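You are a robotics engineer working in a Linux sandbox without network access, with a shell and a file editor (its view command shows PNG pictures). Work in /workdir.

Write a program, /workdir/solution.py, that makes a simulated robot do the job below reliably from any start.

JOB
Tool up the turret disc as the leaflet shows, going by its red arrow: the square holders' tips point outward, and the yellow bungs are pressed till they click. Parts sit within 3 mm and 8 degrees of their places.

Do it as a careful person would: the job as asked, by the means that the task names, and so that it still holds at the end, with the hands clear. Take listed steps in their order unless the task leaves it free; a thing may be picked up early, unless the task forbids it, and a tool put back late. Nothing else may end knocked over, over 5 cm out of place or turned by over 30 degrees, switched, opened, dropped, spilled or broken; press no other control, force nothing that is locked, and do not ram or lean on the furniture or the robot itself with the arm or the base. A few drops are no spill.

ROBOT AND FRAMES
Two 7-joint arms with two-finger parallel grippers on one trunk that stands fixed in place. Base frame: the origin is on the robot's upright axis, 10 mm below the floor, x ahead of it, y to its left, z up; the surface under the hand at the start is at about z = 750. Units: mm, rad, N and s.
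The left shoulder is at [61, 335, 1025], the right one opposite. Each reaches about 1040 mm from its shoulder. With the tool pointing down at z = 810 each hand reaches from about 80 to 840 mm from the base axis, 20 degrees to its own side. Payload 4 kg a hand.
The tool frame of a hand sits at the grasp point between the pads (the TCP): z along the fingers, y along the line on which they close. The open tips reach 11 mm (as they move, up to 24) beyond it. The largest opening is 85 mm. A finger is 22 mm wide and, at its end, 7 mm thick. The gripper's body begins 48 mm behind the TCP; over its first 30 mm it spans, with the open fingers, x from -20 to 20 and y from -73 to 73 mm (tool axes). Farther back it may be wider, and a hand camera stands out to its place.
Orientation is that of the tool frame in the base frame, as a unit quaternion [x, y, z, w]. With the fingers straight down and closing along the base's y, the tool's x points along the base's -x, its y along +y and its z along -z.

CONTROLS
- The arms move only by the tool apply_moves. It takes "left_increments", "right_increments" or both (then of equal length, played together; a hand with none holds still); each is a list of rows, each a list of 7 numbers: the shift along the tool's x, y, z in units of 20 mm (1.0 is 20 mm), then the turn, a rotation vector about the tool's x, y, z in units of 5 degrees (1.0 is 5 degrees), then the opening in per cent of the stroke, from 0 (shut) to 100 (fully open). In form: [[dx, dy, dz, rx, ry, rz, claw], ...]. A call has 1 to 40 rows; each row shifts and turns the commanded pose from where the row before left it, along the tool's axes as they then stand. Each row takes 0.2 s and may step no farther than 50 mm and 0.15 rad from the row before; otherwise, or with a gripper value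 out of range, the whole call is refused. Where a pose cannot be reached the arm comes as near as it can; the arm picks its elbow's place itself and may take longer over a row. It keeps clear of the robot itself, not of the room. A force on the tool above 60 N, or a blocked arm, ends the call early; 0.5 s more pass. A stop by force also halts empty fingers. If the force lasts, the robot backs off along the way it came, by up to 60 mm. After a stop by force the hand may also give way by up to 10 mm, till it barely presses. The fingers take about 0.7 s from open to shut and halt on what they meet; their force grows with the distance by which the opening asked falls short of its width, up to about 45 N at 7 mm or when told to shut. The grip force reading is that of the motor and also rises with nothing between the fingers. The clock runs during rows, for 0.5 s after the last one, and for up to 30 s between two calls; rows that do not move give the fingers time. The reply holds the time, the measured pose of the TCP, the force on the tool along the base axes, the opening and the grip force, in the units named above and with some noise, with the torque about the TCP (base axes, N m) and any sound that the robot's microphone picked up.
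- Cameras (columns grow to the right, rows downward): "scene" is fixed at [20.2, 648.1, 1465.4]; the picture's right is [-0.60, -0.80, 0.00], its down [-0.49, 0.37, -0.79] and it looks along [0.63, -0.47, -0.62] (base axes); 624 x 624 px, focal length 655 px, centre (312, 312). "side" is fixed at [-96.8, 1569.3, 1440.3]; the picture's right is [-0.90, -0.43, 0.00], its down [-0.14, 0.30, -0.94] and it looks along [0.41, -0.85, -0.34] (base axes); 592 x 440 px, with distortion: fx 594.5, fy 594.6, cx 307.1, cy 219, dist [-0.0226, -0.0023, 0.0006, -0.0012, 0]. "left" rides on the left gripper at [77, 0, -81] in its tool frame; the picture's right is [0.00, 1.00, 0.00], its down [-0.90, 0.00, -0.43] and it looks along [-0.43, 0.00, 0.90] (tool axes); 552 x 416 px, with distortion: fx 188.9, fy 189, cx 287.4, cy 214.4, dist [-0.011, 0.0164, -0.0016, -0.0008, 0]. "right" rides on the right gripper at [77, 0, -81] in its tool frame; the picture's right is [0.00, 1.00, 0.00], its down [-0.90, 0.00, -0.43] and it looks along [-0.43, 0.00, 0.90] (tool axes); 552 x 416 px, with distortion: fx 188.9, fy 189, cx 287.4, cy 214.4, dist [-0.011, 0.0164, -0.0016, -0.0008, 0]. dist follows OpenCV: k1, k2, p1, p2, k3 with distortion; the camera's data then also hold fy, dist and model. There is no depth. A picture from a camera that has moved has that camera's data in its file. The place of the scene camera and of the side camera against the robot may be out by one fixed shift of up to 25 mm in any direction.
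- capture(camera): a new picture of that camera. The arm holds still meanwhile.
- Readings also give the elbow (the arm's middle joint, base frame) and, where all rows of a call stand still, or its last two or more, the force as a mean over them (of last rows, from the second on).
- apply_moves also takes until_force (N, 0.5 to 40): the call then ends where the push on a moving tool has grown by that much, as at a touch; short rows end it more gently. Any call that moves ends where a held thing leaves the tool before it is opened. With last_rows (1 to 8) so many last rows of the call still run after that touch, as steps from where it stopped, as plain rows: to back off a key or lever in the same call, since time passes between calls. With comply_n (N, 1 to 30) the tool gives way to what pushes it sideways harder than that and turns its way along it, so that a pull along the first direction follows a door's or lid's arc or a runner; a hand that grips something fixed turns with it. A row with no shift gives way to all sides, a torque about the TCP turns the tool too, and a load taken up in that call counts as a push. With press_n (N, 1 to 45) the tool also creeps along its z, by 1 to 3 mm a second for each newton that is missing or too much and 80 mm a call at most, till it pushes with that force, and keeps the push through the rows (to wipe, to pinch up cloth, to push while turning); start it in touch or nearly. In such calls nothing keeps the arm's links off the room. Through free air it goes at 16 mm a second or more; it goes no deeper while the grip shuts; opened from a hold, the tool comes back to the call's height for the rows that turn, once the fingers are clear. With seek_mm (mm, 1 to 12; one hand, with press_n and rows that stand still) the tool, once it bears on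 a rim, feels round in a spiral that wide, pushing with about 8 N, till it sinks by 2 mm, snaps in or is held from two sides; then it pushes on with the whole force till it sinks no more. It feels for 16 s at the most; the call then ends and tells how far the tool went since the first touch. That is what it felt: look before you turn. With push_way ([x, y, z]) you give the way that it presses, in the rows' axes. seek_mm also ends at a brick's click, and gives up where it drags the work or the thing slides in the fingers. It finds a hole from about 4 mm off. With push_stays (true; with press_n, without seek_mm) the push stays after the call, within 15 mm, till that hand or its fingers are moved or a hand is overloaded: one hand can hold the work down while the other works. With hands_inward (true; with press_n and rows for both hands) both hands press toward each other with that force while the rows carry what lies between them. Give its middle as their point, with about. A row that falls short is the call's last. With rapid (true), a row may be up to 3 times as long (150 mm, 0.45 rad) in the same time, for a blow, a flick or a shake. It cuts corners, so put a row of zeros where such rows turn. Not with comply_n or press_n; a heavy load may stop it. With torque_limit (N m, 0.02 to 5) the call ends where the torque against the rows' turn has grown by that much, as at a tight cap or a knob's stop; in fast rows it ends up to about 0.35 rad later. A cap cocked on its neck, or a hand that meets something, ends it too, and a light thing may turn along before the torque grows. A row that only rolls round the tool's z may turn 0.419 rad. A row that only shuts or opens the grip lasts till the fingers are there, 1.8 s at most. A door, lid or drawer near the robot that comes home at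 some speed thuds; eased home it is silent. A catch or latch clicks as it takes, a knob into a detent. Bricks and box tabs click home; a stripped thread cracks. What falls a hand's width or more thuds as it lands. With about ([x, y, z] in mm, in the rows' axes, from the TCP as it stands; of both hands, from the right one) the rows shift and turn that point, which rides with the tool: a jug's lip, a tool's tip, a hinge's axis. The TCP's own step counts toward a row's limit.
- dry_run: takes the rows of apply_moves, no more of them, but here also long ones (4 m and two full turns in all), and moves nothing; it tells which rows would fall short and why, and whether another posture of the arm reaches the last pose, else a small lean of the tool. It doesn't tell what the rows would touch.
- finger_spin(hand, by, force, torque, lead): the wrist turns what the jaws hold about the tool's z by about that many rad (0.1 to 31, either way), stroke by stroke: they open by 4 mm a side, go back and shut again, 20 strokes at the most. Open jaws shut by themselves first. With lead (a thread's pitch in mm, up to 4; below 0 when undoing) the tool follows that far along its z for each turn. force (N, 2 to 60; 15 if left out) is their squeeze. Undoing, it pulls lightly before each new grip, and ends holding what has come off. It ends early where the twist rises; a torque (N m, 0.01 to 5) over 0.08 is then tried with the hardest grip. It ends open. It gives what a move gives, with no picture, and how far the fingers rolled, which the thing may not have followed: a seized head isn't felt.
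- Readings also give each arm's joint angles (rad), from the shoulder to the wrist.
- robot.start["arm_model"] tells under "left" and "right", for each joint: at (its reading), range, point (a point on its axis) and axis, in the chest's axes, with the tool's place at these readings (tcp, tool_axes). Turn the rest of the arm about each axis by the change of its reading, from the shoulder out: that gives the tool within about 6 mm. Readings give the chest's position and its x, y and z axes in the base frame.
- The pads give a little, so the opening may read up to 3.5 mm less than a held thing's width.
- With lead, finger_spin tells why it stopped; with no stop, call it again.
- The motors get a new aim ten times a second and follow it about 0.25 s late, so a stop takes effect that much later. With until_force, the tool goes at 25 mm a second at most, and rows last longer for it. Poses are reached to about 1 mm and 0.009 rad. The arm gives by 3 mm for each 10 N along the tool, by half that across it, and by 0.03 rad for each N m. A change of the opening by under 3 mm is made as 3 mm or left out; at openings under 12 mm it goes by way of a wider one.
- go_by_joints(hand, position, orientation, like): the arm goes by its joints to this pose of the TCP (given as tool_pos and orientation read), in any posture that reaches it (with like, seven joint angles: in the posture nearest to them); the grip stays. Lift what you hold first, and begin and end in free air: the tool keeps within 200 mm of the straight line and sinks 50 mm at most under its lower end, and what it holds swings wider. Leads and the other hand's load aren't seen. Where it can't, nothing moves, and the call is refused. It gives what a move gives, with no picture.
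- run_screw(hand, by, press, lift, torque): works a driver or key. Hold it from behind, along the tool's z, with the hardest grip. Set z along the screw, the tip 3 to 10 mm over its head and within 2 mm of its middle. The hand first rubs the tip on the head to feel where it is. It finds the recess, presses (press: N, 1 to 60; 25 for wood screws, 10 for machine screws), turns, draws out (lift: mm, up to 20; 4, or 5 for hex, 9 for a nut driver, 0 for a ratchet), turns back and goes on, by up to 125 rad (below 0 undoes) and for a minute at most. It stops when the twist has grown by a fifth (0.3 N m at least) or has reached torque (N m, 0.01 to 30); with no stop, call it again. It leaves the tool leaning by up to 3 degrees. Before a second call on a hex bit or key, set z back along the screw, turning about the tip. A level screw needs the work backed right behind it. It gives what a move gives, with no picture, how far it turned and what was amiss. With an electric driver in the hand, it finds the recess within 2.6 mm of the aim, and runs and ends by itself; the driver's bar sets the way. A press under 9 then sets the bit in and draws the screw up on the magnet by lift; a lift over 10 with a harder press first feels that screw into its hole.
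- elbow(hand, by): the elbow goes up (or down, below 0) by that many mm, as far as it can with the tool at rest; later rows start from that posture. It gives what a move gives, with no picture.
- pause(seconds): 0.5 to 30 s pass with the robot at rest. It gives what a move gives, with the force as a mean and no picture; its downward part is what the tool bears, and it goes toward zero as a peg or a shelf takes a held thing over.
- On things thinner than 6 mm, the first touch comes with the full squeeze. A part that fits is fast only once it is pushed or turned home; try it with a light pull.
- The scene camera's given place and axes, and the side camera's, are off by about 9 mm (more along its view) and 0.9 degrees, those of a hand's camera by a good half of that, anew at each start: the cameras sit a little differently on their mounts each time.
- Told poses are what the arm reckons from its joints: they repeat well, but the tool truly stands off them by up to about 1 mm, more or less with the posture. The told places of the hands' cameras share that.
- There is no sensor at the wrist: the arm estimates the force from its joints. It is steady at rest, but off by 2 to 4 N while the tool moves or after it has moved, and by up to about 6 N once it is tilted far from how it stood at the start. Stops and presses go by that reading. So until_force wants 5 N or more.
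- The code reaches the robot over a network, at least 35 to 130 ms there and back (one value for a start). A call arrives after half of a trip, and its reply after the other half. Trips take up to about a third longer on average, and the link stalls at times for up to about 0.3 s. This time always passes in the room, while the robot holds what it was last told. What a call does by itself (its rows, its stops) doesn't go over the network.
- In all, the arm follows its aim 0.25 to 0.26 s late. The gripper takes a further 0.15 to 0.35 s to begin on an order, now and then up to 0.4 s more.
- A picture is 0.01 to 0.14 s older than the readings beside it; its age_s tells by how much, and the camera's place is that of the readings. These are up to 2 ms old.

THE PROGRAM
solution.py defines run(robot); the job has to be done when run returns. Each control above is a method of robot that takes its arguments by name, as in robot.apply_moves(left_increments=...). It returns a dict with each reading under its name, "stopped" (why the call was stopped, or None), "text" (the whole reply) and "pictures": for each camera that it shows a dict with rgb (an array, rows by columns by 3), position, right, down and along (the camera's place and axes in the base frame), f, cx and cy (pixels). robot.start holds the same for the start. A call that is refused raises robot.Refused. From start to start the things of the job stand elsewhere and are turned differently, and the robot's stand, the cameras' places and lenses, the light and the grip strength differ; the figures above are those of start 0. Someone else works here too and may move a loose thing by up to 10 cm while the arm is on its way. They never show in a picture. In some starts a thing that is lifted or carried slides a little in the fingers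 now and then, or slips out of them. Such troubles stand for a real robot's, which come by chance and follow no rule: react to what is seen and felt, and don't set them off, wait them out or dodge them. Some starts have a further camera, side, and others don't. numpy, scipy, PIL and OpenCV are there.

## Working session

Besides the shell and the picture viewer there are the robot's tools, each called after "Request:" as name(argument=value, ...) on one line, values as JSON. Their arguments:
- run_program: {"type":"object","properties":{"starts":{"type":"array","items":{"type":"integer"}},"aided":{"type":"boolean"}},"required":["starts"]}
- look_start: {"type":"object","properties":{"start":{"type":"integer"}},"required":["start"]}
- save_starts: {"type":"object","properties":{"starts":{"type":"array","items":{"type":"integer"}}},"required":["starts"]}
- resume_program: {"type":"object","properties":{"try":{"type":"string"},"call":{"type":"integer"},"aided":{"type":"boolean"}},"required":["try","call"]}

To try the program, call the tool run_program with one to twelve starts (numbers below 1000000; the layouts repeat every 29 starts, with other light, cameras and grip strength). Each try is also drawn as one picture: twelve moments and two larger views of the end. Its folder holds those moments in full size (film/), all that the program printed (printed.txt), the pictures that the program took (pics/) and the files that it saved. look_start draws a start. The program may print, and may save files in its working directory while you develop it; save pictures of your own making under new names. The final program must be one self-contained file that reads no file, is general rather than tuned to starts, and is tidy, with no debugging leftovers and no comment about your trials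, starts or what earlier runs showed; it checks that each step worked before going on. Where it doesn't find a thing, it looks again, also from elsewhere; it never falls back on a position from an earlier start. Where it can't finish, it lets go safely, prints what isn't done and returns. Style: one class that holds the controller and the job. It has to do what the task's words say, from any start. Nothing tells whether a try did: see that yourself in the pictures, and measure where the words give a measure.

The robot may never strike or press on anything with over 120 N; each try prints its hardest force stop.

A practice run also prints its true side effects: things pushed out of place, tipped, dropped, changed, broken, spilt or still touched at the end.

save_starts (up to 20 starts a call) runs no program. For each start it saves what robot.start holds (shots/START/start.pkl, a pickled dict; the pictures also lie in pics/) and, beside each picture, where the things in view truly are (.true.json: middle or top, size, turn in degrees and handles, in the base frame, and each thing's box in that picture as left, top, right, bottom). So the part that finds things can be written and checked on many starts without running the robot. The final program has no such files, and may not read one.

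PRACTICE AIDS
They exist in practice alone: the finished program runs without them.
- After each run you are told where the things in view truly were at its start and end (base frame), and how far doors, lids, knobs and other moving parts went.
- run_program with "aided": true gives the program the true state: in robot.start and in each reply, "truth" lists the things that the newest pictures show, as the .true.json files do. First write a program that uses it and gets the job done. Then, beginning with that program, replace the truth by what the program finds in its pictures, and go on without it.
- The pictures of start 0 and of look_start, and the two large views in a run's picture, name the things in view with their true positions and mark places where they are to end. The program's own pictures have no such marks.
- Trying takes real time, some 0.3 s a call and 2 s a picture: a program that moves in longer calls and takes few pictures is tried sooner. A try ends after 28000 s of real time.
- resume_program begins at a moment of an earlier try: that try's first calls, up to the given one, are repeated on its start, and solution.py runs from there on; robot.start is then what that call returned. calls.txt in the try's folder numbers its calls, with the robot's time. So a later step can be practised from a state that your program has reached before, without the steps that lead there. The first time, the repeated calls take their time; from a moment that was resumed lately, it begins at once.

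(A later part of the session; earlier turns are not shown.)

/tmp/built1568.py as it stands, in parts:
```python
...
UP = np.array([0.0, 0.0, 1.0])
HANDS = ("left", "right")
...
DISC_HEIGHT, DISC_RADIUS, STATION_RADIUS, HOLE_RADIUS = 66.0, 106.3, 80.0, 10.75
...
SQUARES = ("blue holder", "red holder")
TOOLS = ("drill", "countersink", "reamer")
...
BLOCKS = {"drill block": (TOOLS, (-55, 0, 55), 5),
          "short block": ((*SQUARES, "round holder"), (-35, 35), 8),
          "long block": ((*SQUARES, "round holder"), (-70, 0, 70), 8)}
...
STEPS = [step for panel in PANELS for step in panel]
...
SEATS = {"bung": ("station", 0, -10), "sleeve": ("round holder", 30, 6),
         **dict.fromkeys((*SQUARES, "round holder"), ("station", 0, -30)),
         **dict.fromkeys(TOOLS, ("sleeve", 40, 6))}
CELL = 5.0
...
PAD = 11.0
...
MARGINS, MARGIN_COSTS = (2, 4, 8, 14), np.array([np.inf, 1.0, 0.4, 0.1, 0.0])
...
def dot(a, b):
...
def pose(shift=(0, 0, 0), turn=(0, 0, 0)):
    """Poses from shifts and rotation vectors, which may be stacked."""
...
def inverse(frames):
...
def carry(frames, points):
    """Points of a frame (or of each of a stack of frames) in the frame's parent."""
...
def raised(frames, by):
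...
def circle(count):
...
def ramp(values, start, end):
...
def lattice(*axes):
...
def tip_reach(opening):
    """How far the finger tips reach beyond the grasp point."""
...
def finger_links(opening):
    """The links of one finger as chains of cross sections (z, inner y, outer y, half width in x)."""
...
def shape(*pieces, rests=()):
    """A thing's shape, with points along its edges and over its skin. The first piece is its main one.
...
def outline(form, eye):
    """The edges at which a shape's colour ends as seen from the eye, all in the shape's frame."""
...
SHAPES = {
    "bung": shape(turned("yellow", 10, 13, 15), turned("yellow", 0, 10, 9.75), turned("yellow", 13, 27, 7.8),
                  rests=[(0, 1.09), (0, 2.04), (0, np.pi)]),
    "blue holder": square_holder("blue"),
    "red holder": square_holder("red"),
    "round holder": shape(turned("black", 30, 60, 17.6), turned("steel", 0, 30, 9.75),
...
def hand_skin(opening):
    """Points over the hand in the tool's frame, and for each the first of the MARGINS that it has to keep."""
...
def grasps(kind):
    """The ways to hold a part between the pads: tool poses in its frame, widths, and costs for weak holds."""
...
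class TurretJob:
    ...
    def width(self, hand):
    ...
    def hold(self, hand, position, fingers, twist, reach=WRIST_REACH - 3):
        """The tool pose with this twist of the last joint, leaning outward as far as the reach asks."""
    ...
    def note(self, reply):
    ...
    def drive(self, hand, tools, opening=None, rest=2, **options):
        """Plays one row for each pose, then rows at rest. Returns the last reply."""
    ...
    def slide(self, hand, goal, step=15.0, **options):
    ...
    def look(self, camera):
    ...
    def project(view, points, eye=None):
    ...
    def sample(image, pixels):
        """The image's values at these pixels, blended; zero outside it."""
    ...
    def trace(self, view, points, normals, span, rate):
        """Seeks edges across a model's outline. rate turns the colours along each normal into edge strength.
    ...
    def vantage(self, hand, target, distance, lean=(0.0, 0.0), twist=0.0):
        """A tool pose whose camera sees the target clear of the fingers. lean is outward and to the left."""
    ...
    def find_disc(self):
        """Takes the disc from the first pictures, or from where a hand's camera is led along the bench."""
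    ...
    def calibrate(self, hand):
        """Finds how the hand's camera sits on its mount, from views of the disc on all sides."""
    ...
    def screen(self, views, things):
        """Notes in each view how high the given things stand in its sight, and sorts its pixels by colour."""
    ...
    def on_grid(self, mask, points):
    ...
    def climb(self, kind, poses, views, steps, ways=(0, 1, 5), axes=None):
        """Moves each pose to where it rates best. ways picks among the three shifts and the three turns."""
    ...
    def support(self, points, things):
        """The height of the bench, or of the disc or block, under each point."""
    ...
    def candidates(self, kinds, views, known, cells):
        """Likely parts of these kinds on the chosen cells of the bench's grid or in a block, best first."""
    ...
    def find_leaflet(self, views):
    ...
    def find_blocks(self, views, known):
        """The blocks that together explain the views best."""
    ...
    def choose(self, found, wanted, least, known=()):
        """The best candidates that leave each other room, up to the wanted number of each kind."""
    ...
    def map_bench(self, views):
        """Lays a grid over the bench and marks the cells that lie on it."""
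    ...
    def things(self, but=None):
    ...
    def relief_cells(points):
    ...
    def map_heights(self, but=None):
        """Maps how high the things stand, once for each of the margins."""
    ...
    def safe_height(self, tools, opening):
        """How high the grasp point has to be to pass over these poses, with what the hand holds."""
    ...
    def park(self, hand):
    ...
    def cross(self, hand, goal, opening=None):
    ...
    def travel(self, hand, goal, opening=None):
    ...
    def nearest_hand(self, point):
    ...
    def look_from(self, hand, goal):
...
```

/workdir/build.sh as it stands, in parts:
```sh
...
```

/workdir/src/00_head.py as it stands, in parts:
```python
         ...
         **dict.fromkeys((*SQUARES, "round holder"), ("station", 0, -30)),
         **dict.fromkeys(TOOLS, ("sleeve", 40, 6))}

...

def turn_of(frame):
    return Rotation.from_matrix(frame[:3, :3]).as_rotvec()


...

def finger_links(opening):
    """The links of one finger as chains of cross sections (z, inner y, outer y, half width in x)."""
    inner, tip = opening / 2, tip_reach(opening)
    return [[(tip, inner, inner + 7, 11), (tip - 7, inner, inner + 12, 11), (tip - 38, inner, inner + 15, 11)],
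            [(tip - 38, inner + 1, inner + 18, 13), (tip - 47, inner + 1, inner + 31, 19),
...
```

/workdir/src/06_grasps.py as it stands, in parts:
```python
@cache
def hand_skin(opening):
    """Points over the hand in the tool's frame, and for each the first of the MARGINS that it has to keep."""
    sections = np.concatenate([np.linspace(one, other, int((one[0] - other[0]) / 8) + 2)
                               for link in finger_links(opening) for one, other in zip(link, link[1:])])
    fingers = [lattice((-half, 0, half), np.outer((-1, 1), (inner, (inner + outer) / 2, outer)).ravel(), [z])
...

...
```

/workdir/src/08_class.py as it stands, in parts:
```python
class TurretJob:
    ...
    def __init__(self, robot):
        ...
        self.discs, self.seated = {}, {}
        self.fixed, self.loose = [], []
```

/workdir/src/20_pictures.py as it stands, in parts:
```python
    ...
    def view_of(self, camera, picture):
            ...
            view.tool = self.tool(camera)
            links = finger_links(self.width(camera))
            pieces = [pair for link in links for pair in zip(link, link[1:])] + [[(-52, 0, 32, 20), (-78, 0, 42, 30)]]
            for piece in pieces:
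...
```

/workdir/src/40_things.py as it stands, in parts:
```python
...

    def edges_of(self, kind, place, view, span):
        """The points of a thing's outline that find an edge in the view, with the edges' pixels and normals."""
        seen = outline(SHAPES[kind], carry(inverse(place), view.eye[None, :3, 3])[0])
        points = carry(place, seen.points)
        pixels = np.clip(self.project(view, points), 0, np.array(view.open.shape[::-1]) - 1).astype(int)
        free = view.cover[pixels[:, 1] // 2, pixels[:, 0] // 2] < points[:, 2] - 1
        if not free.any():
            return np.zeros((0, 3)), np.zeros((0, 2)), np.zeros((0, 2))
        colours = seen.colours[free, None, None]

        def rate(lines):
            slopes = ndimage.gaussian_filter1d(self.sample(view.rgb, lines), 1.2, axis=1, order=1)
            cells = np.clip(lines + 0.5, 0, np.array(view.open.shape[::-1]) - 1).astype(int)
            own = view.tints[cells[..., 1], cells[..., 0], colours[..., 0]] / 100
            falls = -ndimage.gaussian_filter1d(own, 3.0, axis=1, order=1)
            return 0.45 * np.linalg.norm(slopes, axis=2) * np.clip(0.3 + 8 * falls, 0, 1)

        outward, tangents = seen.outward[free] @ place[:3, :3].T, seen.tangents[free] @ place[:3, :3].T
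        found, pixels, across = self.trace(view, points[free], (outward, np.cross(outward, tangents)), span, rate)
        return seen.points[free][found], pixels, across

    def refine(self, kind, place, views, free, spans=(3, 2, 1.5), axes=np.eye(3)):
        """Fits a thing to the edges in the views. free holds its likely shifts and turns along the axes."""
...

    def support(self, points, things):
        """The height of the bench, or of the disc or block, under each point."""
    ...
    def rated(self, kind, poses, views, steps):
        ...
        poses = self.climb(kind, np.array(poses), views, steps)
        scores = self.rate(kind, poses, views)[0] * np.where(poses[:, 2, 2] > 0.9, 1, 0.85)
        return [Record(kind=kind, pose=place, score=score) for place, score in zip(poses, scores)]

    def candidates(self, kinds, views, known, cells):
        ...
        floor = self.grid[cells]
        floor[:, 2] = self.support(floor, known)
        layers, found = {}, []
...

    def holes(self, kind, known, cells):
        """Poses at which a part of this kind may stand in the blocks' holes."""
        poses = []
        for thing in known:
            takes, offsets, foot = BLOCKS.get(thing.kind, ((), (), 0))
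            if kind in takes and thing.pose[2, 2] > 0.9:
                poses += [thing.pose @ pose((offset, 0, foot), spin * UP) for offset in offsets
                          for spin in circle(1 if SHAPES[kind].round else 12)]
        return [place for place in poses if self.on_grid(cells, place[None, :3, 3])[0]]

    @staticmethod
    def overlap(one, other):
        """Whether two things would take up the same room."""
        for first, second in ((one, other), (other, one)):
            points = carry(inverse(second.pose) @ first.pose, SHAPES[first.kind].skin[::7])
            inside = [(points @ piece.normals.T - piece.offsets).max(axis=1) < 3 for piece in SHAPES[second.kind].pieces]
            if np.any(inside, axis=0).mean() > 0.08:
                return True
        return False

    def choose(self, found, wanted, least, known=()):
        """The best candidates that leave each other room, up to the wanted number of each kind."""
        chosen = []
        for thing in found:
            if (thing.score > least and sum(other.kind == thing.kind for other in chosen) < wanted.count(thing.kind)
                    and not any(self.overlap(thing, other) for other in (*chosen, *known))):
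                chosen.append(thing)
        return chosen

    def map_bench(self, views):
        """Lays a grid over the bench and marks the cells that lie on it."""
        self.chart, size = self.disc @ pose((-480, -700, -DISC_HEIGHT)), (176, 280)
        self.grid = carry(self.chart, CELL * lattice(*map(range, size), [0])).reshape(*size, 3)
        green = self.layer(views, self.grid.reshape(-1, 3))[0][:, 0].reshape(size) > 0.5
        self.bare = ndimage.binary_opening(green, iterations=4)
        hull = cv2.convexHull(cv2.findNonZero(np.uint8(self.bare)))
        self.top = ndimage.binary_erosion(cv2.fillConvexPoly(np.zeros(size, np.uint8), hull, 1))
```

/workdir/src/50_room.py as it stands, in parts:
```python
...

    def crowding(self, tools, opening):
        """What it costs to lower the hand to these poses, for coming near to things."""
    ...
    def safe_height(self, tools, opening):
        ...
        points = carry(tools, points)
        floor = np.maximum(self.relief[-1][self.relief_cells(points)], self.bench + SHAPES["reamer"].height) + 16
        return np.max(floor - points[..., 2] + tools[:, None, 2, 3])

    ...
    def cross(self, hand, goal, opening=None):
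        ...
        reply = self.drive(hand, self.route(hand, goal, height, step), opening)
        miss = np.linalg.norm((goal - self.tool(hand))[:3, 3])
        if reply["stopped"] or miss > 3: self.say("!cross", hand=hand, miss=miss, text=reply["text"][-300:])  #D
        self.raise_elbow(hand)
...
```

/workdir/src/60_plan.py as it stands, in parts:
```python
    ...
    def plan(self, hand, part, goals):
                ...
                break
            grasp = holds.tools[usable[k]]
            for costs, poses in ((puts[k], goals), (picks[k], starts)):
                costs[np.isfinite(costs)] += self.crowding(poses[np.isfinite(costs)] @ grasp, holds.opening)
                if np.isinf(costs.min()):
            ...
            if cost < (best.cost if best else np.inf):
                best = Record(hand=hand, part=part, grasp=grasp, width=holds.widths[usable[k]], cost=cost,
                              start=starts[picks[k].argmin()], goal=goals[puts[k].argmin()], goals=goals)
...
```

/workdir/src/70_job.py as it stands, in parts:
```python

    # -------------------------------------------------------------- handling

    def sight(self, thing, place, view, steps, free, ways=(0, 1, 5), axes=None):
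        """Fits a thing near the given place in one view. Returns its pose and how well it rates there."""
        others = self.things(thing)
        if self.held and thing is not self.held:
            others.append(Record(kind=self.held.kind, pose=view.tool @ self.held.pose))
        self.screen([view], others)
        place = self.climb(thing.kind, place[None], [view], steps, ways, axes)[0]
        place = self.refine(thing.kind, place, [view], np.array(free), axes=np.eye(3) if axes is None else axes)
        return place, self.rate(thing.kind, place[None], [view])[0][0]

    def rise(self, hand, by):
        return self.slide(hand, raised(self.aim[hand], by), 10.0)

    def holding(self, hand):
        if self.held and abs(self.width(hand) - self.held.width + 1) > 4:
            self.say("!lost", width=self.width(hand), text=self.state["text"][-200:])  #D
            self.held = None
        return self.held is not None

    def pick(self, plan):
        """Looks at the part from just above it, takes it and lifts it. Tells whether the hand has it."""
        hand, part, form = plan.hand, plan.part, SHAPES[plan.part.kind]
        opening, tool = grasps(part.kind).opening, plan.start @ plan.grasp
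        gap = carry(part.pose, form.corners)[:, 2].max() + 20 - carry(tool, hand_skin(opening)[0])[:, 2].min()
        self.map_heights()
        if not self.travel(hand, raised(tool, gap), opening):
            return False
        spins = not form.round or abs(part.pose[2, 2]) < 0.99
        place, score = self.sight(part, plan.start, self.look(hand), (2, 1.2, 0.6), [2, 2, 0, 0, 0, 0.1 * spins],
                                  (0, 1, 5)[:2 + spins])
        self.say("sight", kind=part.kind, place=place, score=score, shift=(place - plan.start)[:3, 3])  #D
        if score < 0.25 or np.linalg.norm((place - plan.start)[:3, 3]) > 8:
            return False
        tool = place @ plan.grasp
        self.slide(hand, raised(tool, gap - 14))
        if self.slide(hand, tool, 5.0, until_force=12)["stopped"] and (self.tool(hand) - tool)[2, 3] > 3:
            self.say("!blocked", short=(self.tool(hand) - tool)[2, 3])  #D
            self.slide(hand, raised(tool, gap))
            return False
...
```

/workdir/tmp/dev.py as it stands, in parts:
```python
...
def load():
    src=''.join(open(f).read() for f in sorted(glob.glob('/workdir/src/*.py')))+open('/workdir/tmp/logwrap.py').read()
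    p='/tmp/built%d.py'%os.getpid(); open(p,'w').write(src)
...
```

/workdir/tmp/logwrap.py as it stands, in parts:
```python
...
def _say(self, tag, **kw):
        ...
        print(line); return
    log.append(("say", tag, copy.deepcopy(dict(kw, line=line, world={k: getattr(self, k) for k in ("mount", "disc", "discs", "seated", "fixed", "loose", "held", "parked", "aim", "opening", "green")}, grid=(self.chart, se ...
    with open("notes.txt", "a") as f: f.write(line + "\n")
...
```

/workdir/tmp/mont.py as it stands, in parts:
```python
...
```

```bash
cd /workdir && cat > tmp/ed.py <<'E'
def sub(f,a,b,n=1):
    f='/workdir/src/'+[x for x in __import__('os').listdir('/workdir/src') if x.startswith(f)][0]
    s=open(f).read(); assert a in s,(f,a); open(f,'w').write(s.replace(a,b) if n==0 else s.replace(a,b,n))
def method(f,name,new):
    """replace a method (or top-level function) by new text"""
    import re,os
    f='/workdir/src/'+[x for x in os.listdir('/workdir/src') if x.startswith(f)][0]
    s=open(f).read()
    m=re.search(r'^( *)(@\w+\n *)?def %s\(.*\n(?:(?:\1 +.*)?\n)*'%name,s,re.M); assert m,name
    old=m.group(0).rstrip('\n')
    open(f,'w').write(s[:m.start()]+new.strip('\n')+s[m.start()+len(old):] if new else s[:m.start()]+s[m.end():])
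E
python - <<'E'
import sys; sys.path.insert(0,'tmp')
from ed import *
sub('00','("sleeve", 40, 6)','("sleeve", 40, 4)')
sub('00','''def finger_links(opening):''','''def finger_links(opening, tip):''')
sub('00','''    inner, tip = opening / 2, tip_reach(opening)
''','''    inner = opening / 2
''')
sub('20','finger_links(self.width(camera))','finger_links(self.width(camera), tip_reach(self.width(camera)))')
sub('06','def hand_skin(opening):','def hand_skin(opening, width=12.0):')
sub('06','''    """Points over the hand in the tool's frame, and for each the first of the MARGINS that it has to keep."""
''','''    """Points over a hand that is to shut from this opening to this width, and the least margin of each."""
    links = finger_links(opening, tip_reach(width))
''')
sub('06','for link in finger_links(opening) for','for link in links for')
sub('40','def support(','def ground(')
sub('40','self.support(','self.ground(')
method('40','edges_of','''
    def edges_of(self, kind, place, view, span):
        """The points of a thing's outline that find an edge, the edges' pixels and normals, and how many sought one."""
        seen = outline(SHAPES[kind], carry(inverse(place), view.eye[None, :3, 3])[0])
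        points = carry(place, seen.points)
        xs, ys = np.clip(self.project(view, points), 0, np.array(view.open.shape[::-1]) - 1).astype(int).T
        free = (view.cover[ys // 2, xs // 2] < points[:, 2] - 1) & (cv2.erode(view.open, None)[ys, xs] > 0)
        if not free.any():
            return np.zeros((0, 3)), np.zeros((0, 2)), np.zeros((0, 2)), 0
        colours = seen.colours[free, None, None]

        def rate(lines):
            slopes = ndimage.gaussian_filter1d(self.sample(view.rgb, lines), 1.2, axis=1, order=1)
            cells = np.clip(lines + 0.5, 0, np.array(view.open.shape[::-1]) - 1).astype(int)
            own = view.tints[cells[..., 1], cells[..., 0], colours[..., 0]] / 100
            falls = -ndimage.gaussian_filter1d(own, 3.0, axis=1, order=1)
            return 0.45 * np.linalg.norm(slopes, axis=2) * np.clip(0.3 + 8 * falls, 0, 1)

        outward, tangents = seen.outward[free] @ place[:3, :3].T, seen.tangents[free] @ place[:3, :3].T
        found, pixels, across = self.trace(view, points[free], (outward, np.cross(outward, tangents)), span, rate)
        return seen.points[free][found], pixels, across, free.sum()
''')
method('40','refine','''
    def refine(self, kind, place, views, free, axes=np.eye(3)):
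        """Fits a thing to the edges in the views. free holds its likely shifts and turns along the axes.

        Returns the thing with its score and with the share of its outline that lies on an edge."""
        frame = pose(carry(place, SHAPES[kind].core[None])[0])
        frame[:3, :3] = axes
        local, change = inverse(frame) @ place, np.zeros(6)

        def changed(change):
            return frame @ pose(change[:3] * free[:3], change[3:] * free[3:]) @ local

        def misses(change):
            place = changed(change)
            gaps = np.concatenate([dot(self.project(view, carry(place, points)) - pixels, across)
                                   for view, (points, pixels, across, _) in zip(views, edges)])
            return np.append(gaps, 0.15 * np.sqrt(len(gaps) + 40) * change)

        for span in (4, 3, 2, 2):
            edges = [self.edges_of(kind, changed(change), view, span) for view in views]
            fit = least_squares(misses, change, loss="soft_l1", f_scale=0.25 * span, max_nfev=10)
            change = fit.x
        return Record(kind=kind, pose=changed(change), score=self.rate(kind, changed(change)[None], views)[0][0],
                      match=np.sum(np.abs(fit.fun[:-6]) < 1.2) / (sum(edge[3] for edge in edges) + 5))
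''')
sub('40','''        scores = self.rate(kind, poses, views)[0] * np.where(poses[:, 2, 2] > 0.9, 1, 0.85)
        return [Record(kind=kind, pose=place, score=score) for place, score in zip(poses, scores)]''','''        scores = self.rate(kind, poses, views)[0] * np.where(poses[:, 2, 2] > 0.9, 1, 0.85)
        return [Record(kind=kind, pose=place, score=score, sure=False) for place, score in zip(poses, scores)]''')
method('40','holes','''
    def holes(self, kind, known, cells):
        """Poses at which a part of this kind may stand in a hole of the blocks or of the disc."""
        feet = []
        for thing in known:
            takes, offsets, foot = BLOCKS.get(thing.kind, ((), (), 0))
            if kind in takes and thing.pose[2, 2] > 0.9:
                feet += [thing.pose @ pose((offset, 0, foot)) for offset in offsets]
        for station in range(1, 9):
            stack = ["station"] + [other for other, number in self.seated if number == station]
            if stack[-1] == SEATS[kind][0]:
                feet.append(self.seat(self.disc, kind, station))
        return [foot @ pose(turn=spin * UP) for foot in feet if self.on_grid(cells, foot[None, :3, 3])[0]
                for spin in circle(1 if SHAPES[kind].round else 12)]
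''')
sub('08','''        self.fixed, self.loose = [], []
''','''        self.fixed, self.loose, self.doubts = [], [], []
        self.stale = True
''')
method('50','crowding','''
    def crowding(self, tools, opening, width):
        """What it costs to lower the hand to these poses, for coming near to things."""
        points, least = hand_skin(opening, width)
        points = carry(tools, points)
        xs, ys = self.relief_cells(points)
        return MARGIN_COSTS[sum((points[..., 2] > self.relief[np.maximum(least, margin), xs, ys] + 1.4).all(axis=-1)
                                for margin in range(len(MARGINS)))]
''')
sub('50','''        floor = np.maximum(self.relief[-1][self.relief_cells(points)], self.bench + SHAPES["reamer"].height) + 16
        return np.max(floor - points''','''        floor = np.maximum(self.relief[-1][self.relief_cells(points)], self.bench + 135 * self.stale)
        return np.max(floor + 14 - points''')
method('50','survey','''
    def survey(self, pitch=0.0):
        """Leads the cameras along the whole bench and lists what is on it. pitch leans them to one side."""
        stops = [(165 - 225 * (k % 2), y * (1 + abs(pitch) / 2), 150 + 15 * (k % 2))
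                 for k, y in enumerate(range(-450, 451, 75), pitch < 0)]
        views, self.stale = [], True
        for spot in sorted(carry(self.disc, np.array(stops)), key=lambda spot: self.nearest_hand(spot) == self.parked):
            hand = self.nearest_hand(spot)
            out = self.outward(hand, spot)
            lean = np.interp(out @ (spot - self.arm[hand].shoulder), (330, 600), (0, 0.35))
            views += (self.look_from(hand, self.hold(hand, spot, lean * out + pitch * np.cross(UP, out) - UP, 0.0))
                      or self.look_from(hand, self.hold(hand, spot + 60 * out, -UP, 0.0)))
        self.take_stock(views)

    def take_stock(self, views):
        first, seated = not self.fixed, list(self.seated.values())
        self.fixed = [Record(kind="disc", pose=self.disc)]
        self.screen(views, self.fixed + seated)
        self.map_bench(views)
        self.fixed.append(self.find_leaflet(views))
        self.screen(views, self.fixed + seated)
        self.fixed += self.find_blocks(views, self.fixed)
        self.screen(views, self.fixed + seated)
        wanted = [kind for kind, station in STEPS if (kind, station) not in self.seated]
        found = self.candidates(sorted(set(wanted)), views, self.fixed, self.top)
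        loose = self.choose(found, wanted, 0.15, seated)
        for part in loose:
            stayed = any(old.sure and old.kind == part.kind and distance(old.pose, part.pose) < 5 for old in self.loose)
            part.sure = part.pose[2, 2] > 0.99 and part.score > 0.33 and (first or stayed)
        self.loose, self.doubts, self.stale = loose, self.choose(found, 3 * [*set(wanted)], 0.1, seated + loose), False
        self.say("survey", views=len(views), fixed=self.fixed, loose=self.loose, wanted=len(wanted))  #D
        self.map_heights()

    def inspect(self, part):
        """Looks at a doubtful part closely from all sides. Keeps it, with its exact pose, only if it is there."""
        middle = carry(part.pose, SHAPES[part.kind].core[None])[0]
        hand = self.nearest_hand(middle)
        self.map_heights()
        views = [view for lean in ((0.8, 0), (0.2, 0.6), (-0.3, 0), (0.2, -0.6))
                 for view in self.look_from(hand, self.vantage(hand, middle, 175.0, lean))]
        self.loose = [thing for thing in self.loose if thing is not part]
        best = self.recognise(part, views) if views else None
        self.say("inspect", views=len(views), part=part, loose=[best] if best else [], kind=part.kind, score=best and best.score, match=best and best.match, tilt=best and np.degrees(np.arccos(best.pose[2, 2].clip(-1, 1))))  #D
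        if best and best.score + best.match > 0.75:
            best.sure = True
            self.loose.append(best)
        return best is not None and best.score + best.match > 0.75

    def recognise(self, part, views):
        """The pose near a part's supposed one that close views bear out best, at rest on a level or leaning."""
        kind, form = part.kind, SHAPES[part.kind]
        near = np.linalg.norm((self.grid - carry(part.pose, form.core[None]))[..., :2], axis=2) < 25 + form.size / 2
        self.screen(views, self.things())
        guesses = []
        for guess in self.candidates([kind], views, self.fixed, near):
            if all(distance(guess.pose, other) > 6 for other in guesses) and len(guesses) < 5:
                guesses.append(guess.pose)
        guesses = np.array([part.pose, *guesses])
        fits = [self.refine(kind, guess, views, np.array([3, 3, 0.3, 0, 0, 0.2])) for guess in guesses]
        merits = [fit.score + fit.match + 0.12 for fit in fits]
        for guess in self.climb(kind, guesses, views, (4, 3, 3, 2, 3, 2, 2, 1.2, 1.2, 0.8, 0.8), range(6)):
            fits.append(self.refine(kind, guess, views, np.array([3, 3, 3, 0.2, 0.2, 0.2])))
            merits.append(fits[-1].score + fits[-1].match)
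        best = fits[np.argmax(merits)]
        if form.round and abs(best.pose[2, 2]) < 0.9999:
            best.pose = best.pose @ pose(turn=np.arctan2(best.pose[2, 1], best.pose[2, 0]) * UP)
        return best
''')
sub('00','''def turn_of(''','''def distance(one, other):
    return np.linalg.norm((one - other)[..., :3, 3], axis=-1)


def turn_of(''')
sub('50','miss = np.linalg.norm((goal - self.tool(hand))[:3, 3])','miss = distance(goal, self.tool(hand))')
sub('50','if reply["stopped"] or miss > 3: self.say("!cross", hand=hand, miss=miss, text=reply["text"][-300:])','if miss > 6 and "left the too" not in reply["text"]: self.say("!cross", hand=hand, miss=miss, stop=reply["stopped"], odd=str([k for k in reply if "leant" in k or "short" in k]))')
sub('60','''            grasp = holds.tools[usable[k]]
''','''            grasp, width = holds.tools[usable[k]], holds.widths[usable[k]]
''')
sub('60','@ grasp, holds.opening)','@ grasp, holds.opening, width)')
sub('60','width=holds.widths[usable[k]], cost','width=width, cost')
method('60','seat','''
    @staticmethod
    def seat(disc, kind, station):
        foot = SEATS[kind][2] if kind in SEATS else 0
        return disc @ pose(turn=(station - 1) * np.pi / 4 * UP) @ pose((STATION_RADIUS, 0, foot))

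    def elbow_room(self):
        """For each cell of the bench's grid, how far it is from any thing and from the bench's edge."""
        free = self.relief[0][self.relief_cells(self.grid)] < self.bench + 1
        return CELL * ndimage.distance_transform_edt(free), CELL * ndimage.distance_transform_edt(self.top)

    def clearings(self, hand, part):
        """A few bare spots on the bench at which a part is easy to put down and to take again."""
        room, edge = self.elbow_room()
        own, next_ = (np.linalg.norm((self.grid - self.arm[which].shoulder)[..., :2], axis=2)
                      for which in (hand, self.nearest_hand(self.disc[:3, 3])))
        merit = (np.minimum(room, 100) + np.minimum(edge, 100) - 0.5 * np.maximum(np.abs(own - 500) - 60, 0)
                 - 0.5 * np.maximum(next_ - 680, 0) - 0.05 * np.linalg.norm(self.grid - part.pose[:3, 3], axis=2))
        merit[(np.minimum(room, edge - 20) < SHAPES[part.kind].size / 2 + 12)] = -np.inf
        spots = []
        while len(spots) < 3 and np.isfinite(merit.max()):
            spots.append(self.grid.reshape(-1, 3)[merit.argmax()])
            merit[np.linalg.norm(self.grid - spots[-1], axis=2) < 70] = -np.inf
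        return np.reshape(spots, (-1, 3))

    def stages(self, hand, part, rests):
        """The poses in which a part can be put down for a new grip."""
        form = SHAPES[part.kind]
        rests = pose(-carry(rests, form.height / 2 * UP[None])[:, 0] * (1, 1, 0)) @ rests
        if form.round and rests[0, 2, 2] < 0.99:
            rests = np.concatenate([rests, rests @ pose(turn=np.pi * UP)])
        spots = pose(self.clearings(hand, part)[:, None], np.outer(circle(24), UP))
        return (spots[:, :, None] @ rests).reshape(-1, 4, 4)

    def next_move(self, part, station):
        """The plan that takes a part to its station or, failing that, puts it down nearer to upright."""
        self.map_heights(but=part)
        rests = SHAPES[part.kind].rests
        gains = np.arccos(part.pose[2, 2].clip(-1, 1)) - np.arccos(rests[:, 2, 2])
        lying = np.abs(rests[:, 2, 2]) < 0.99
        options = [None, (rests[:, 2, 2] > 0.99) & (part.kind not in TOOLS), lying & (gains > 0.3), lying]
        plans = []
        for detours, option in enumerate(options):
            if any(plan.cost < 1.5 * detours + 0.5 for plan in plans) or (detours and not option.any()):
                continue
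            for hand, disc in self.discs.items():
                goals = (self.stages(hand, part, rests[option]) if detours
                         else self.alike(part.kind, self.seat(disc, part.kind, station)))
                plan = self.plan(hand, part, goals) if len(goals) else None
                if plan:
                    plan.cost += (0, 1.5, 5, 9)[detours]
                    plan.station = None if detours else station
                    plans.append(plan)
        return min(plans, key=lambda plan: plan.cost, default=None)
''')
open('src/70_job.py','w').write('''
    # -------------------------------------------------------------- handling

    def sight(self, kind, place, view, others, free, ways=(), axes=np.eye(3)):
        """Fits a thing near the given place in one view; also farther off, along these ways, if that fits better."""
        self.screen([view], others)
        fit = self.refine(kind, place, [view], np.array(free), axes)
        if ways and fit.match < 0.7:
            place = self.climb(kind, place[None], [view], (3, 2, 2, 1.2, 1.2, 0.6), ways, axes)[0]
            wide = self.refine(kind, place, [view], np.isin(range(6), ways) * np.repeat((3, 0.1), 3), axes)
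            if wide.match + wide.score > fit.match + fit.score + 0.2:
                self.say("wide", kind=kind, old=fit.match, new=wide.match)  #D
                return wide
        return fit

    def rise(self, hand, by):
        return self.slide(hand, raised(self.aim[hand], by), 10.0)

    def holding(self, hand):
        """Whether the part is still between the fingers. If it has gone, it is given time to come to rest."""
        if self.held and self.width(hand) < min(self.held.width - 4, 8):
            self.say("!lost", kind=self.held.kind, width=self.width(hand), z=carry(self.tool(hand) @ self.held.pose, SHAPES[self.held.kind].corners)[:, 2].min() - self.bench)  #D
            self.held, self.stale = None, True
            self.note(self.robot.pause(seconds=4))
        return self.held is not None

    def release(self, hand):
        self.drive(hand, [], grasps(self.held.kind).opening, rest=4)
        self.held = None
        self.rise(hand, 60)

    def pick(self, plan):
        """Looks at the part from just above it, takes it and lifts it. Tells whether the hand has it."""
        hand, part, form = plan.hand, plan.part, SHAPES[plan.part.kind]
        opening, tool = grasps(part.kind).opening, plan.start @ plan.grasp
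        gap = carry(part.pose, form.corners)[:, 2].max() + 20 - carry(tool, hand_skin(opening)[0])[:, 2].min()
        self.map_heights()
        part.sure = False
        if not self.travel(hand, raised(tool, gap), opening):
            return False
        spins = not form.round or abs(part.pose[2, 2]) < 0.99
        fit = self.sight(part.kind, plan.start, self.look(hand), self.things(part), [1, 1, 0, 0, 0, 0.05 * spins],
                         (0, 1, 5)[:2 + spins])
        self.say("sight", kind=part.kind, place=fit.pose, score=fit.score, match=fit.match, shift=(fit.pose - plan.start)[:2, 3], start=plan.start)  #D
        if fit.match < 0.35 or distance(fit.pose, plan.start) > 8:
            return False
        tool = fit.pose @ plan.grasp
        self.slide(hand, raised(tool, gap - 14))
        if self.slide(hand, tool, 5.0, until_force=12)["stopped"] and (self.tool(hand) - tool)[2, 3] > 3:
            self.say("!blocked", short=(self.tool(hand) - tool)[2, 3])  #D
            self.slide(hand, raised(tool, gap))
            return False
        self.drive(hand, [], 0, rest=4)
        miss = (inverse(self.tool(hand)) @ tool)[:3, 3] * (1, 0, 1)
        self.held = Record(kind=part.kind, pose=pose(miss) @ inverse(plan.grasp), width=plan.width)
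        self.say("grip", width=self.width(hand), want=plan.width)  #D
        if not -3.5 < self.width(hand) - plan.width < 2.5:
            self.say("!width", width=self.width(hand), want=plan.width)  #D
            self.release(hand)
            return False
        self.loose = [thing for thing in self.loose if thing is not part]
        self.map_heights()
        self.rise(hand, np.clip(self.safe_height(tool[None], opening) - tool[2, 3], 15, 45))
        return self.holding(hand)

    def bring(self, plan, height):
        """Carries the part to this height over its goal and looks how it sits between the pads now."""
        hand, held = plan.hand, self.held
        self.travel(hand, raised(plan.goal @ inverse(held.pose), height))
        if not self.holding(hand):
            return None
        view = self.look(hand)
        place = view.tool @ held.pose
        axes = np.column_stack([np.cross(view.tool[:3, 1], place[:3, 2]), view.tool[:3, 1], place[:3, 2]])
        free = [0.3, 0, 2, 0, 0.002, 0] if plan.start[2, 2] > 0.99 else [1, 0, 2, 0, 0.015, 0]
        fit = self.sight(held.kind, place, view, self.things(), free, (0, 2, 4), axes)
        self.say("hold", kind=held.kind, old=held.pose, new=inverse(view.tool) @ fit.pose, score=fit.score, match=fit.match, shift=((fit.pose - place)[:3, 3] @ axes)[::2], turn=turn_of(fit.pose @ inverse(place)) @ axes[:, 1])  #D
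        if fit.match > 0.3:
            held.pose = inverse(view.tool) @ fit.pose
        return view

    def put_down(self, plan):
        """Sets the part on the bench, to be taken again with a better grip."""
        if self.bring(plan, 25):
            tool = plan.goal @ inverse(self.held.pose)
            self.slide(plan.hand, raised(tool, 8), 10.0)
            self.slide(plan.hand, raised(tool, -4), 1.5, until_force=6)
            self.say("down", off=(self.tool(plan.hand) - tool)[:3, 3])  #D
            self.release(plan.hand)
            self.loose.append(Record(kind=plan.part.kind, pose=plan.goal, score=1.0, sure=plan.goal[2, 2] > 0.99))

    def press(self, hand, force, **options):
        """Presses straight down. Tells whether a click was heard."""
        way = (-self.tool(hand)[2, :3]).tolist()
        return "snap" in self.drive(hand, [], rest=8, press_n=force, push_way=way, **options)["text"]

    def insert(self, hand, kind, seat):
        """Lowers the held part into its seat, feeling for the hole if it meets the rim.

        Returns how far it is still short of its seat, and whether it clicked."""
        tool, depth = seat @ inverse(self.held.pose), SEATS[kind][1] - SEATS[kind][2]
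        force, clicked = 42 if kind == "bung" else 18, False

        def short():
            return (self.tool(hand) - tool)[2, 3]

        for spiral in (4, 7):
            self.slide(hand, raised(tool, depth + 6), 10.0)
            if not self.holding(hand):
                break
            clicked = "snap" in self.slide(hand, raised(tool, -5), 3.0, until_force=9)["text"]
            self.say("in", off=(self.tool(hand) - tool)[:3, 3], clicked=clicked)  #D
            if short() > depth - 1.5:
                clicked = self.press(hand, force, seek_mm=spiral)
                self.say("!seek", kind=kind, off=(self.tool(hand) - tool)[:3, 3], clicked=clicked, stop=str(self.state["stopped"])[28:70])  #D
            if short() <= depth - 1.5:
                if not clicked and (kind == "bung" or short() > 2.5):
                    clicked = self.press(hand, force)
                    self.say("press", off=(self.tool(hand) - tool)[:3, 3], clicked=clicked, force=np.array(self.state[hand + "_ft_force"]), stop=str(self.state["stopped"])[28:70])  #D
                break
        return short(), clicked

    def press_home(self, hand, part):
        """Presses on a part's top with the shut fingers. Tells whether a click was heard."""
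        top = part.pose[:3, 3] + SHAPES[part.kind].height * UP
        turns = lattice(circle(12), np.arange(-0.6, 0.61, 0.15))
        tools = (pose(top, np.outer(turns[:, 0], UP)) @ pose(turn=np.outer(np.pi + turns[:, 1], (0, 1, 0)))
                 @ pose(np.outer(PAD * np.sign(turns[:, 1].round(2)), (1, 0, 0)) * -0.7 - tip_reach(0) * UP))
        self.map_heights(but=part)
        costs = self.strain(hand, tools, 30) + self.crowding(tools, 0, 0)
        self.map_heights()
        if np.isinf(costs.min()) or not self.travel(hand, raised(tools[costs.argmin()], 20), 0):
            return False
        clicked = "snap" in self.slide(hand, raised(tools[costs.argmin()], -12), 3.0, until_force=8)["text"]
        clicked = clicked or self.press(hand, 45 if part.kind == "bung" else 25)
        self.say("!top", kind=part.kind, off=(self.tool(hand) - tools[costs.argmin()])[:3, 3], clicked=clicked)  #D
        self.rise(hand, 60)
        return clicked

    def seat_part(self, plan):
        """Takes the held part to its station, and checks that it sits there."""
        hand, kind, station = plan.hand, plan.part.kind, plan.station
        taker, mouth, foot = SEATS[kind]
        view = self.bring(plan, mouth - foot + 36)
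        if not view:
            return
        others = [thing for thing in self.things(self.seated.get((taker, station))) if thing.kind != "disc"]
        place = self.seat(self.discs[hand], taker, station)
        fit = self.sight(taker, place, view, [*others, Record(kind=kind, pose=view.tool @ self.held.pose)],
                         [0.3, 0.3, 0, 0, 0, 0])
        self.say("taker", kind=taker, place=fit.pose, score=fit.score, match=fit.match, shift=(fit.pose - place)[:2, 3])  #D
        seat = pose((fit.pose - place)[:3, 3] * ramp(fit.match, 0.3, 0.8)) @ plan.goal
        short, clicked = self.insert(hand, kind, seat)
        if not self.holding(hand):
            return
        self.release(hand)
        home = clicked if kind == "bung" else short < 3
        for presses in range(3):
            fit = self.sight(kind, seat, self.look(hand), self.things(), [0.2, 0.2, 3, 0, 0, 0.1 * (kind in SQUARES)],
                             () if home else (2,))
            proud = (fit.pose - seat)[2, 3]
            self.say("seated", kind=kind, place=fit.pose, score=fit.score, match=fit.match, shift=(fit.pose - seat)[:3, 3], home=home)  #D
            if home or (fit.match > 0.4 and proud < 1.5 and (kind != "bung" or presses == 2)):
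                self.seated[kind, station] = Record(kind=kind, pose=seat)
                return
            if fit.match < 0.4 or presses == 2:
                break
            home = self.press_home(hand, fit)
        self.stale = True

    # -------------------------------------------------------------- the job

    def sure_parts(self, kind):
        """The loose parts of this kind whose poses are certain, after as much looking as that takes."""
        for pitch in (0.0, 0.5, -0.5, None):
            for part in [] if self.stale else [*self.loose, *self.doubts]:
                wanted = sum(step[0] == kind and step not in self.seated for step in STEPS)
                if part.kind == kind and not part.sure and len(self.found(kind)) < wanted:
                    doubt = any(part is other for other in self.doubts)
                    self.doubts = [other for other in self.doubts if other is not part]
                    self.inspect(part)
            if pitch is None or (not self.stale and len(self.found(kind)) == wanted):
                return self.found(kind)
            self.survey(pitch)

    def found(self, kind):
        return [part for part in self.loose if part.kind == kind and part.sure]

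    def do_step(self, kind, station):
        for _ in range(12):
            moves = [self.next_move(part, station) for part in self.sure_parts(kind)]
            plan = min(filter(None, moves), key=lambda plan: plan.cost, default=None)
            if not plan:
                self.say("!noplan", kind=kind, parts=len(moves))  #D
                return False
            self.say("plan", kind=kind, station=plan.station, hand=plan.hand, cost=plan.cost, tilts=np.degrees(np.arccos([plan.start[2, 2].clip(-1, 1), plan.goal[2, 2].clip(-1, 1), -(plan.start @ plan.grasp)[2, 2].clip(-1, 1), -(plan.goal @ plan.grasp)[2, 2].clip(-1, 1)])), plan=plan)  #D
            if self.pick(plan):
                (self.seat_part if plan.station else self.put_down)(plan)
            self.map_heights()
            if (kind, station) in self.seated:
                return True
        return False

    def work(self):
        first = self.find_disc()
        for hand in (first, HANDS[first == "left"]):
            if np.linalg.norm((self.disc[:3, 3] - self.arm[hand].shoulder)[:2]) < 880 and self.calibrate(hand):
                self.disc = self.discs[first]
        for kind, station in STEPS:
            if SEATS[kind][0] == "station" or (SEATS[kind][0], station) in self.seated:
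                self.do_step(kind, station)
        for hand in HANDS:
            self.park(hand)
        self.say("!end", missing=str([step for step in STEPS if step not in self.seated]))  #D
''')
s=open('tmp/logwrap.py').read().replace('"loose", "held"','"loose", "doubts", "stale", "held"'); open('tmp/logwrap.py','w').write(s)
E
./build.sh && cat > tmp/m1.py <<'E'
from dev import *
import collections
S=collections.defaultdict(list)
for d in sorted(glob.glob('/workdir/runs/011*')):
    r=Run(d); plan=None
    for i,kw in r.says('plan','sight'):
        if 'plan' in kw: plan=kw['plan']; continue
        job=r.job(i); v=r.views(job,i)[0]; k=kw['kind']
        others=[t for t in job.things() if M.distance(t.pose,plan.start)>1]
        spins=k in M.SQUARES
        f=job.sight(k,plan.start,v,others,[1,1,0,0,0,.05*spins],(0,1,5)[:2+spins])
        e,t=error(v.truth,k,f.pose); e0,_=error(v.truth,k,plan.start)
        S[k].append('%.2f/%.2f e%.1f(%.1f)%s'%(f.score,f.match,np.linalg.norm(e[:2]),np.linalg.norm(e0[:2]),'T' if t.get('tilt',0)>5 else ''))
for k,v in S.items(): print(k,'  '.join(v))
E
cd tmp && python m1.py
```

```text
bung 0.85/0.91 e1.0(0.7)  0.82/0.86 e0.9(0.4)  0.85/0.88 e1.0(0.4)  0.81/0.74 e0.2(0.3)  0.85/0.85 e0.4(0.4)  0.85/0.82 e1.0(0.2)  0.39/0.33 e1.8(1.4)T  0.00/0.00 e64.3(64.3)  0.85/0.81 e0.8(0.4)  0.85/0.84 e0.5(0.9)  0.83/0.82 e0.5(1.0)
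blue holder 0.00/0.01 e67.9(68.2)T  0.65/0.80 e0.4(1.1)  0.73/0.77 e0.4(0.5)
red holder 0.57/0.72 e1.2(0.3)  0.53/0.72 e0.8(1.7)  0.73/0.82 e0.7(0.6)
round holder 0.49/0.84 e0.5(0.4)  0.33/0.71 e1.0(0.6)  0.68/0.87 e0.9(1.6)  0.59/0.71 e1.0(0.7)  0.45/0.70 e0.7(0.9)  0.63/0.76 e1.3(0.5)
sleeve 0.78/0.72 e0.7(0.7)  0.80/0.69 e0.8(0.7)  0.68/0.79 e1.3(1.1)  0.75/0.80 e1.2(0.8)  0.73/0.77 e1.1(1.0)  0.80/0.82 e0.7(0.5)
drill 0.64/0.67 e4.4(1.0)
countersink 0.70/0.55 e0.2(0.4)
reamer 0.00/0.63 e1.5(0.6)  0.00/0.63 e1.1(1.4)  0.00/0.63 e1.1(1.5)
```

```bash
cd /workdir/tmp && cat > v2.py <<'E'
from dev import *
r=Run('011_start6'); ims=[]
for i,kw in r.says('sight','hold','seated'):
    if kw['kind']!='drill': continue
    job=r.job(i); v=r.views(job,i)[0]; t=truths(v.truth,'drill')[0]
    P=M.pose(np.array(t['centre'])-[0,0,50])
    ims.append(draw(job,v,[('drill',P)],5,middle('drill',P),32,gamma=0.7))
i=r.says('survey')[0][0]; job=r.job(i)
for v in r.views(job,i,13):
    t=truths(v.truth,'drill')
    if t and np.linalg.norm(v.eye[:3,3]-t[0]['centre'])<330:
        P=M.pose(np.array(t[0]['centre'])-[0,0,50]); ims.append(draw(job,v,[],5,middle('drill',P),32,gamma=0.7))
mont(ims[:8],'/workdir/tmp/a.png',4,1)
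E
python v2.py
```

```text
(no output)
```

View /workdir/tmp/a.png

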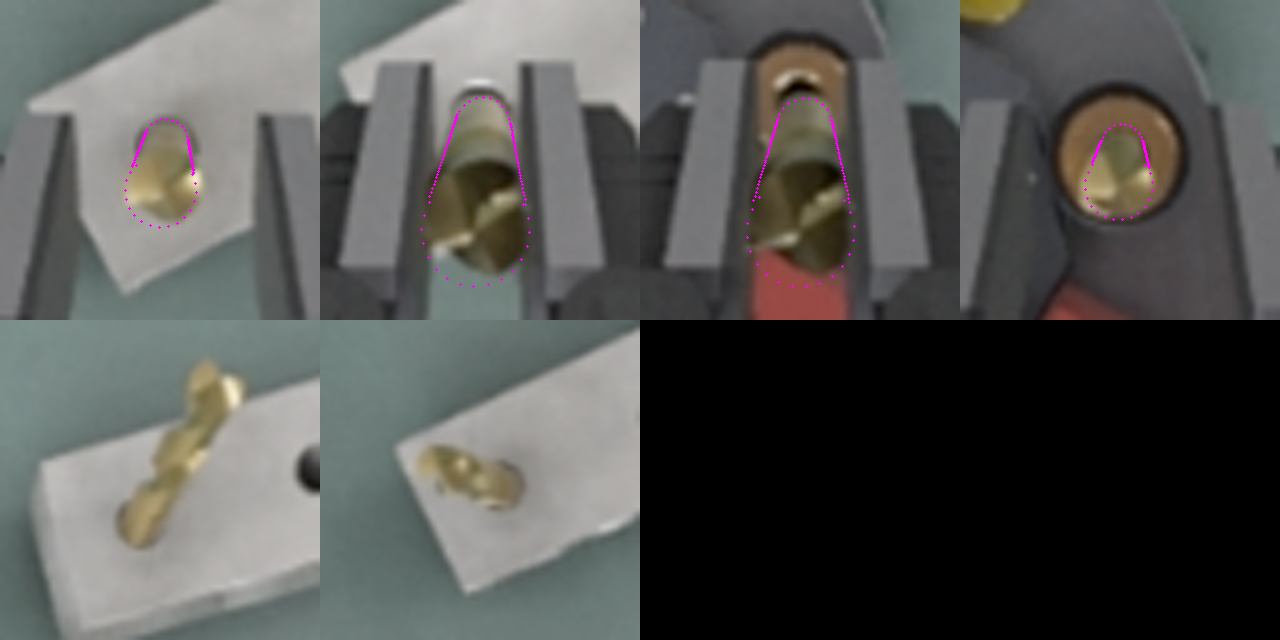

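```bash
cd /workdir && python - <<'E'
import sys; sys.path.insert(0,'tmp')
from ed import *
sub('40','''        def misses(change):
            place = changed(change)
            gaps = np.concatenate([dot(self.project(view, carry(place, points)) - pixels, across)
                                   for view, (points, pixels, across, _) in zip(views, edges)])
            return np.append(gaps, 0.15 * np.sqrt(len(gaps) + 40) * change)
''','''        def gaps(change):
            place = changed(change)
            return np.concatenate([dot(self.project(view, carry(place, points)) - pixels, across)
                                   for view, (points, pixels, across, _) in zip(views, edges)])

        def misses(change):
            off = gaps(change)
            return np.append(off / (1 + (2 * off / span) ** 2) ** 0.25, 0.3 * np.sqrt(len(off) + 40) * change)
''')
sub('40','''            fit = least_squares(misses, change, loss="soft_l1", f_scale=0.25 * span, max_nfev=10)
            change = fit.x
''','''            change = least_squares(misses, change, max_nfev=8).x
''')
sub('40','np.abs(fit.fun[:-6]) < 1.2','np.abs(gaps(change)) < 1.2')
sub('70','''        fit = self.sight(part.kind, plan.start, self.look(hand), self.things(part), [1, 1, 0, 0, 0, 0.05 * spins],
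                         (0, 1, 5)[:2 + spins])''','''        error = 0.4 if part.kind in TOOLS else 0.8
        fit = self.sight(part.kind, plan.start, self.look(hand), self.things(part),
                         [error, error, 0, 0, 0, 0.04 * error * spins])''')
sub('70','if fit.match < 0.35 or distance(fit.pose, plan.start) > 8:','if fit.match < (0.3 if part.kind in TOOLS else 0.45):')
sub('70','[0.3, 0.3, 0, 0, 0, 0]','[0.5, 0.5, 0, 0, 0, 0]')
sub('70','[0.2, 0.2, 3, 0, 0,','[0.4, 0.4, 3, 0, 0,')
sub('70','if ways and fit.match < 0.7:','if ways and fit.match < 0.55:')
sub('70','''                    doubt = any(part is other for other in self.doubts)
''','')
E
./build.sh; cd tmp; sed -i 's/\[1,1,0,0,0,.05\*spins\],(0,1,5)\[:2+spins\]/np.array([1,1,0,0,0,.04*spins])*(.4 if k in M.TOOLS else .8)/' m1.py; python m1.py
```

```text
bung 0.85/0.84 e0.9(0.7)  0.82/0.90 e0.7(0.4)  0.85/0.83 e0.8(0.4)  0.80/0.78 e0.1(0.3)  0.85/0.79 e0.3(0.4)  0.85/0.88 e0.7(0.2)  0.46/0.28 e1.0(1.4)T  0.00/0.00 e64.3(64.3)  0.85/0.83 e0.6(0.4)  0.85/0.67 e0.6(0.9)  0.83/0.89 e0.7(1.0)
blue holder 0.00/0.01 e68.2(68.2)T  0.66/0.63 e0.2(1.1)  0.73/0.77 e0.4(0.5)
red holder 0.60/0.70 e0.7(0.3)  0.53/0.60 e1.1(1.7)  0.73/0.81 e0.6(0.6)
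round holder 0.49/0.80 e0.4(0.4)  0.33/0.74 e0.8(0.6)  0.69/0.87 e1.1(1.6)  0.60/0.71 e0.9(0.7)  0.45/0.67 e0.6(0.9)  0.64/0.76 e0.9(0.5)
sleeve 0.77/0.68 e0.1(0.7)  0.80/0.71 e0.7(0.7)  0.69/0.78 e1.2(1.1)  0.74/0.67 e0.3(0.8)  0.72/0.72 e0.9(1.0)  0.80/0.76 e0.3(0.5)
drill 0.78/0.65 e1.1(1.0)
countersink 0.74/0.66 e0.4(0.4)
reamer 0.00/0.54 e0.8(0.6)  0.00/0.58 e1.4(1.4)  0.00/0.67 e1.4(1.5)
```

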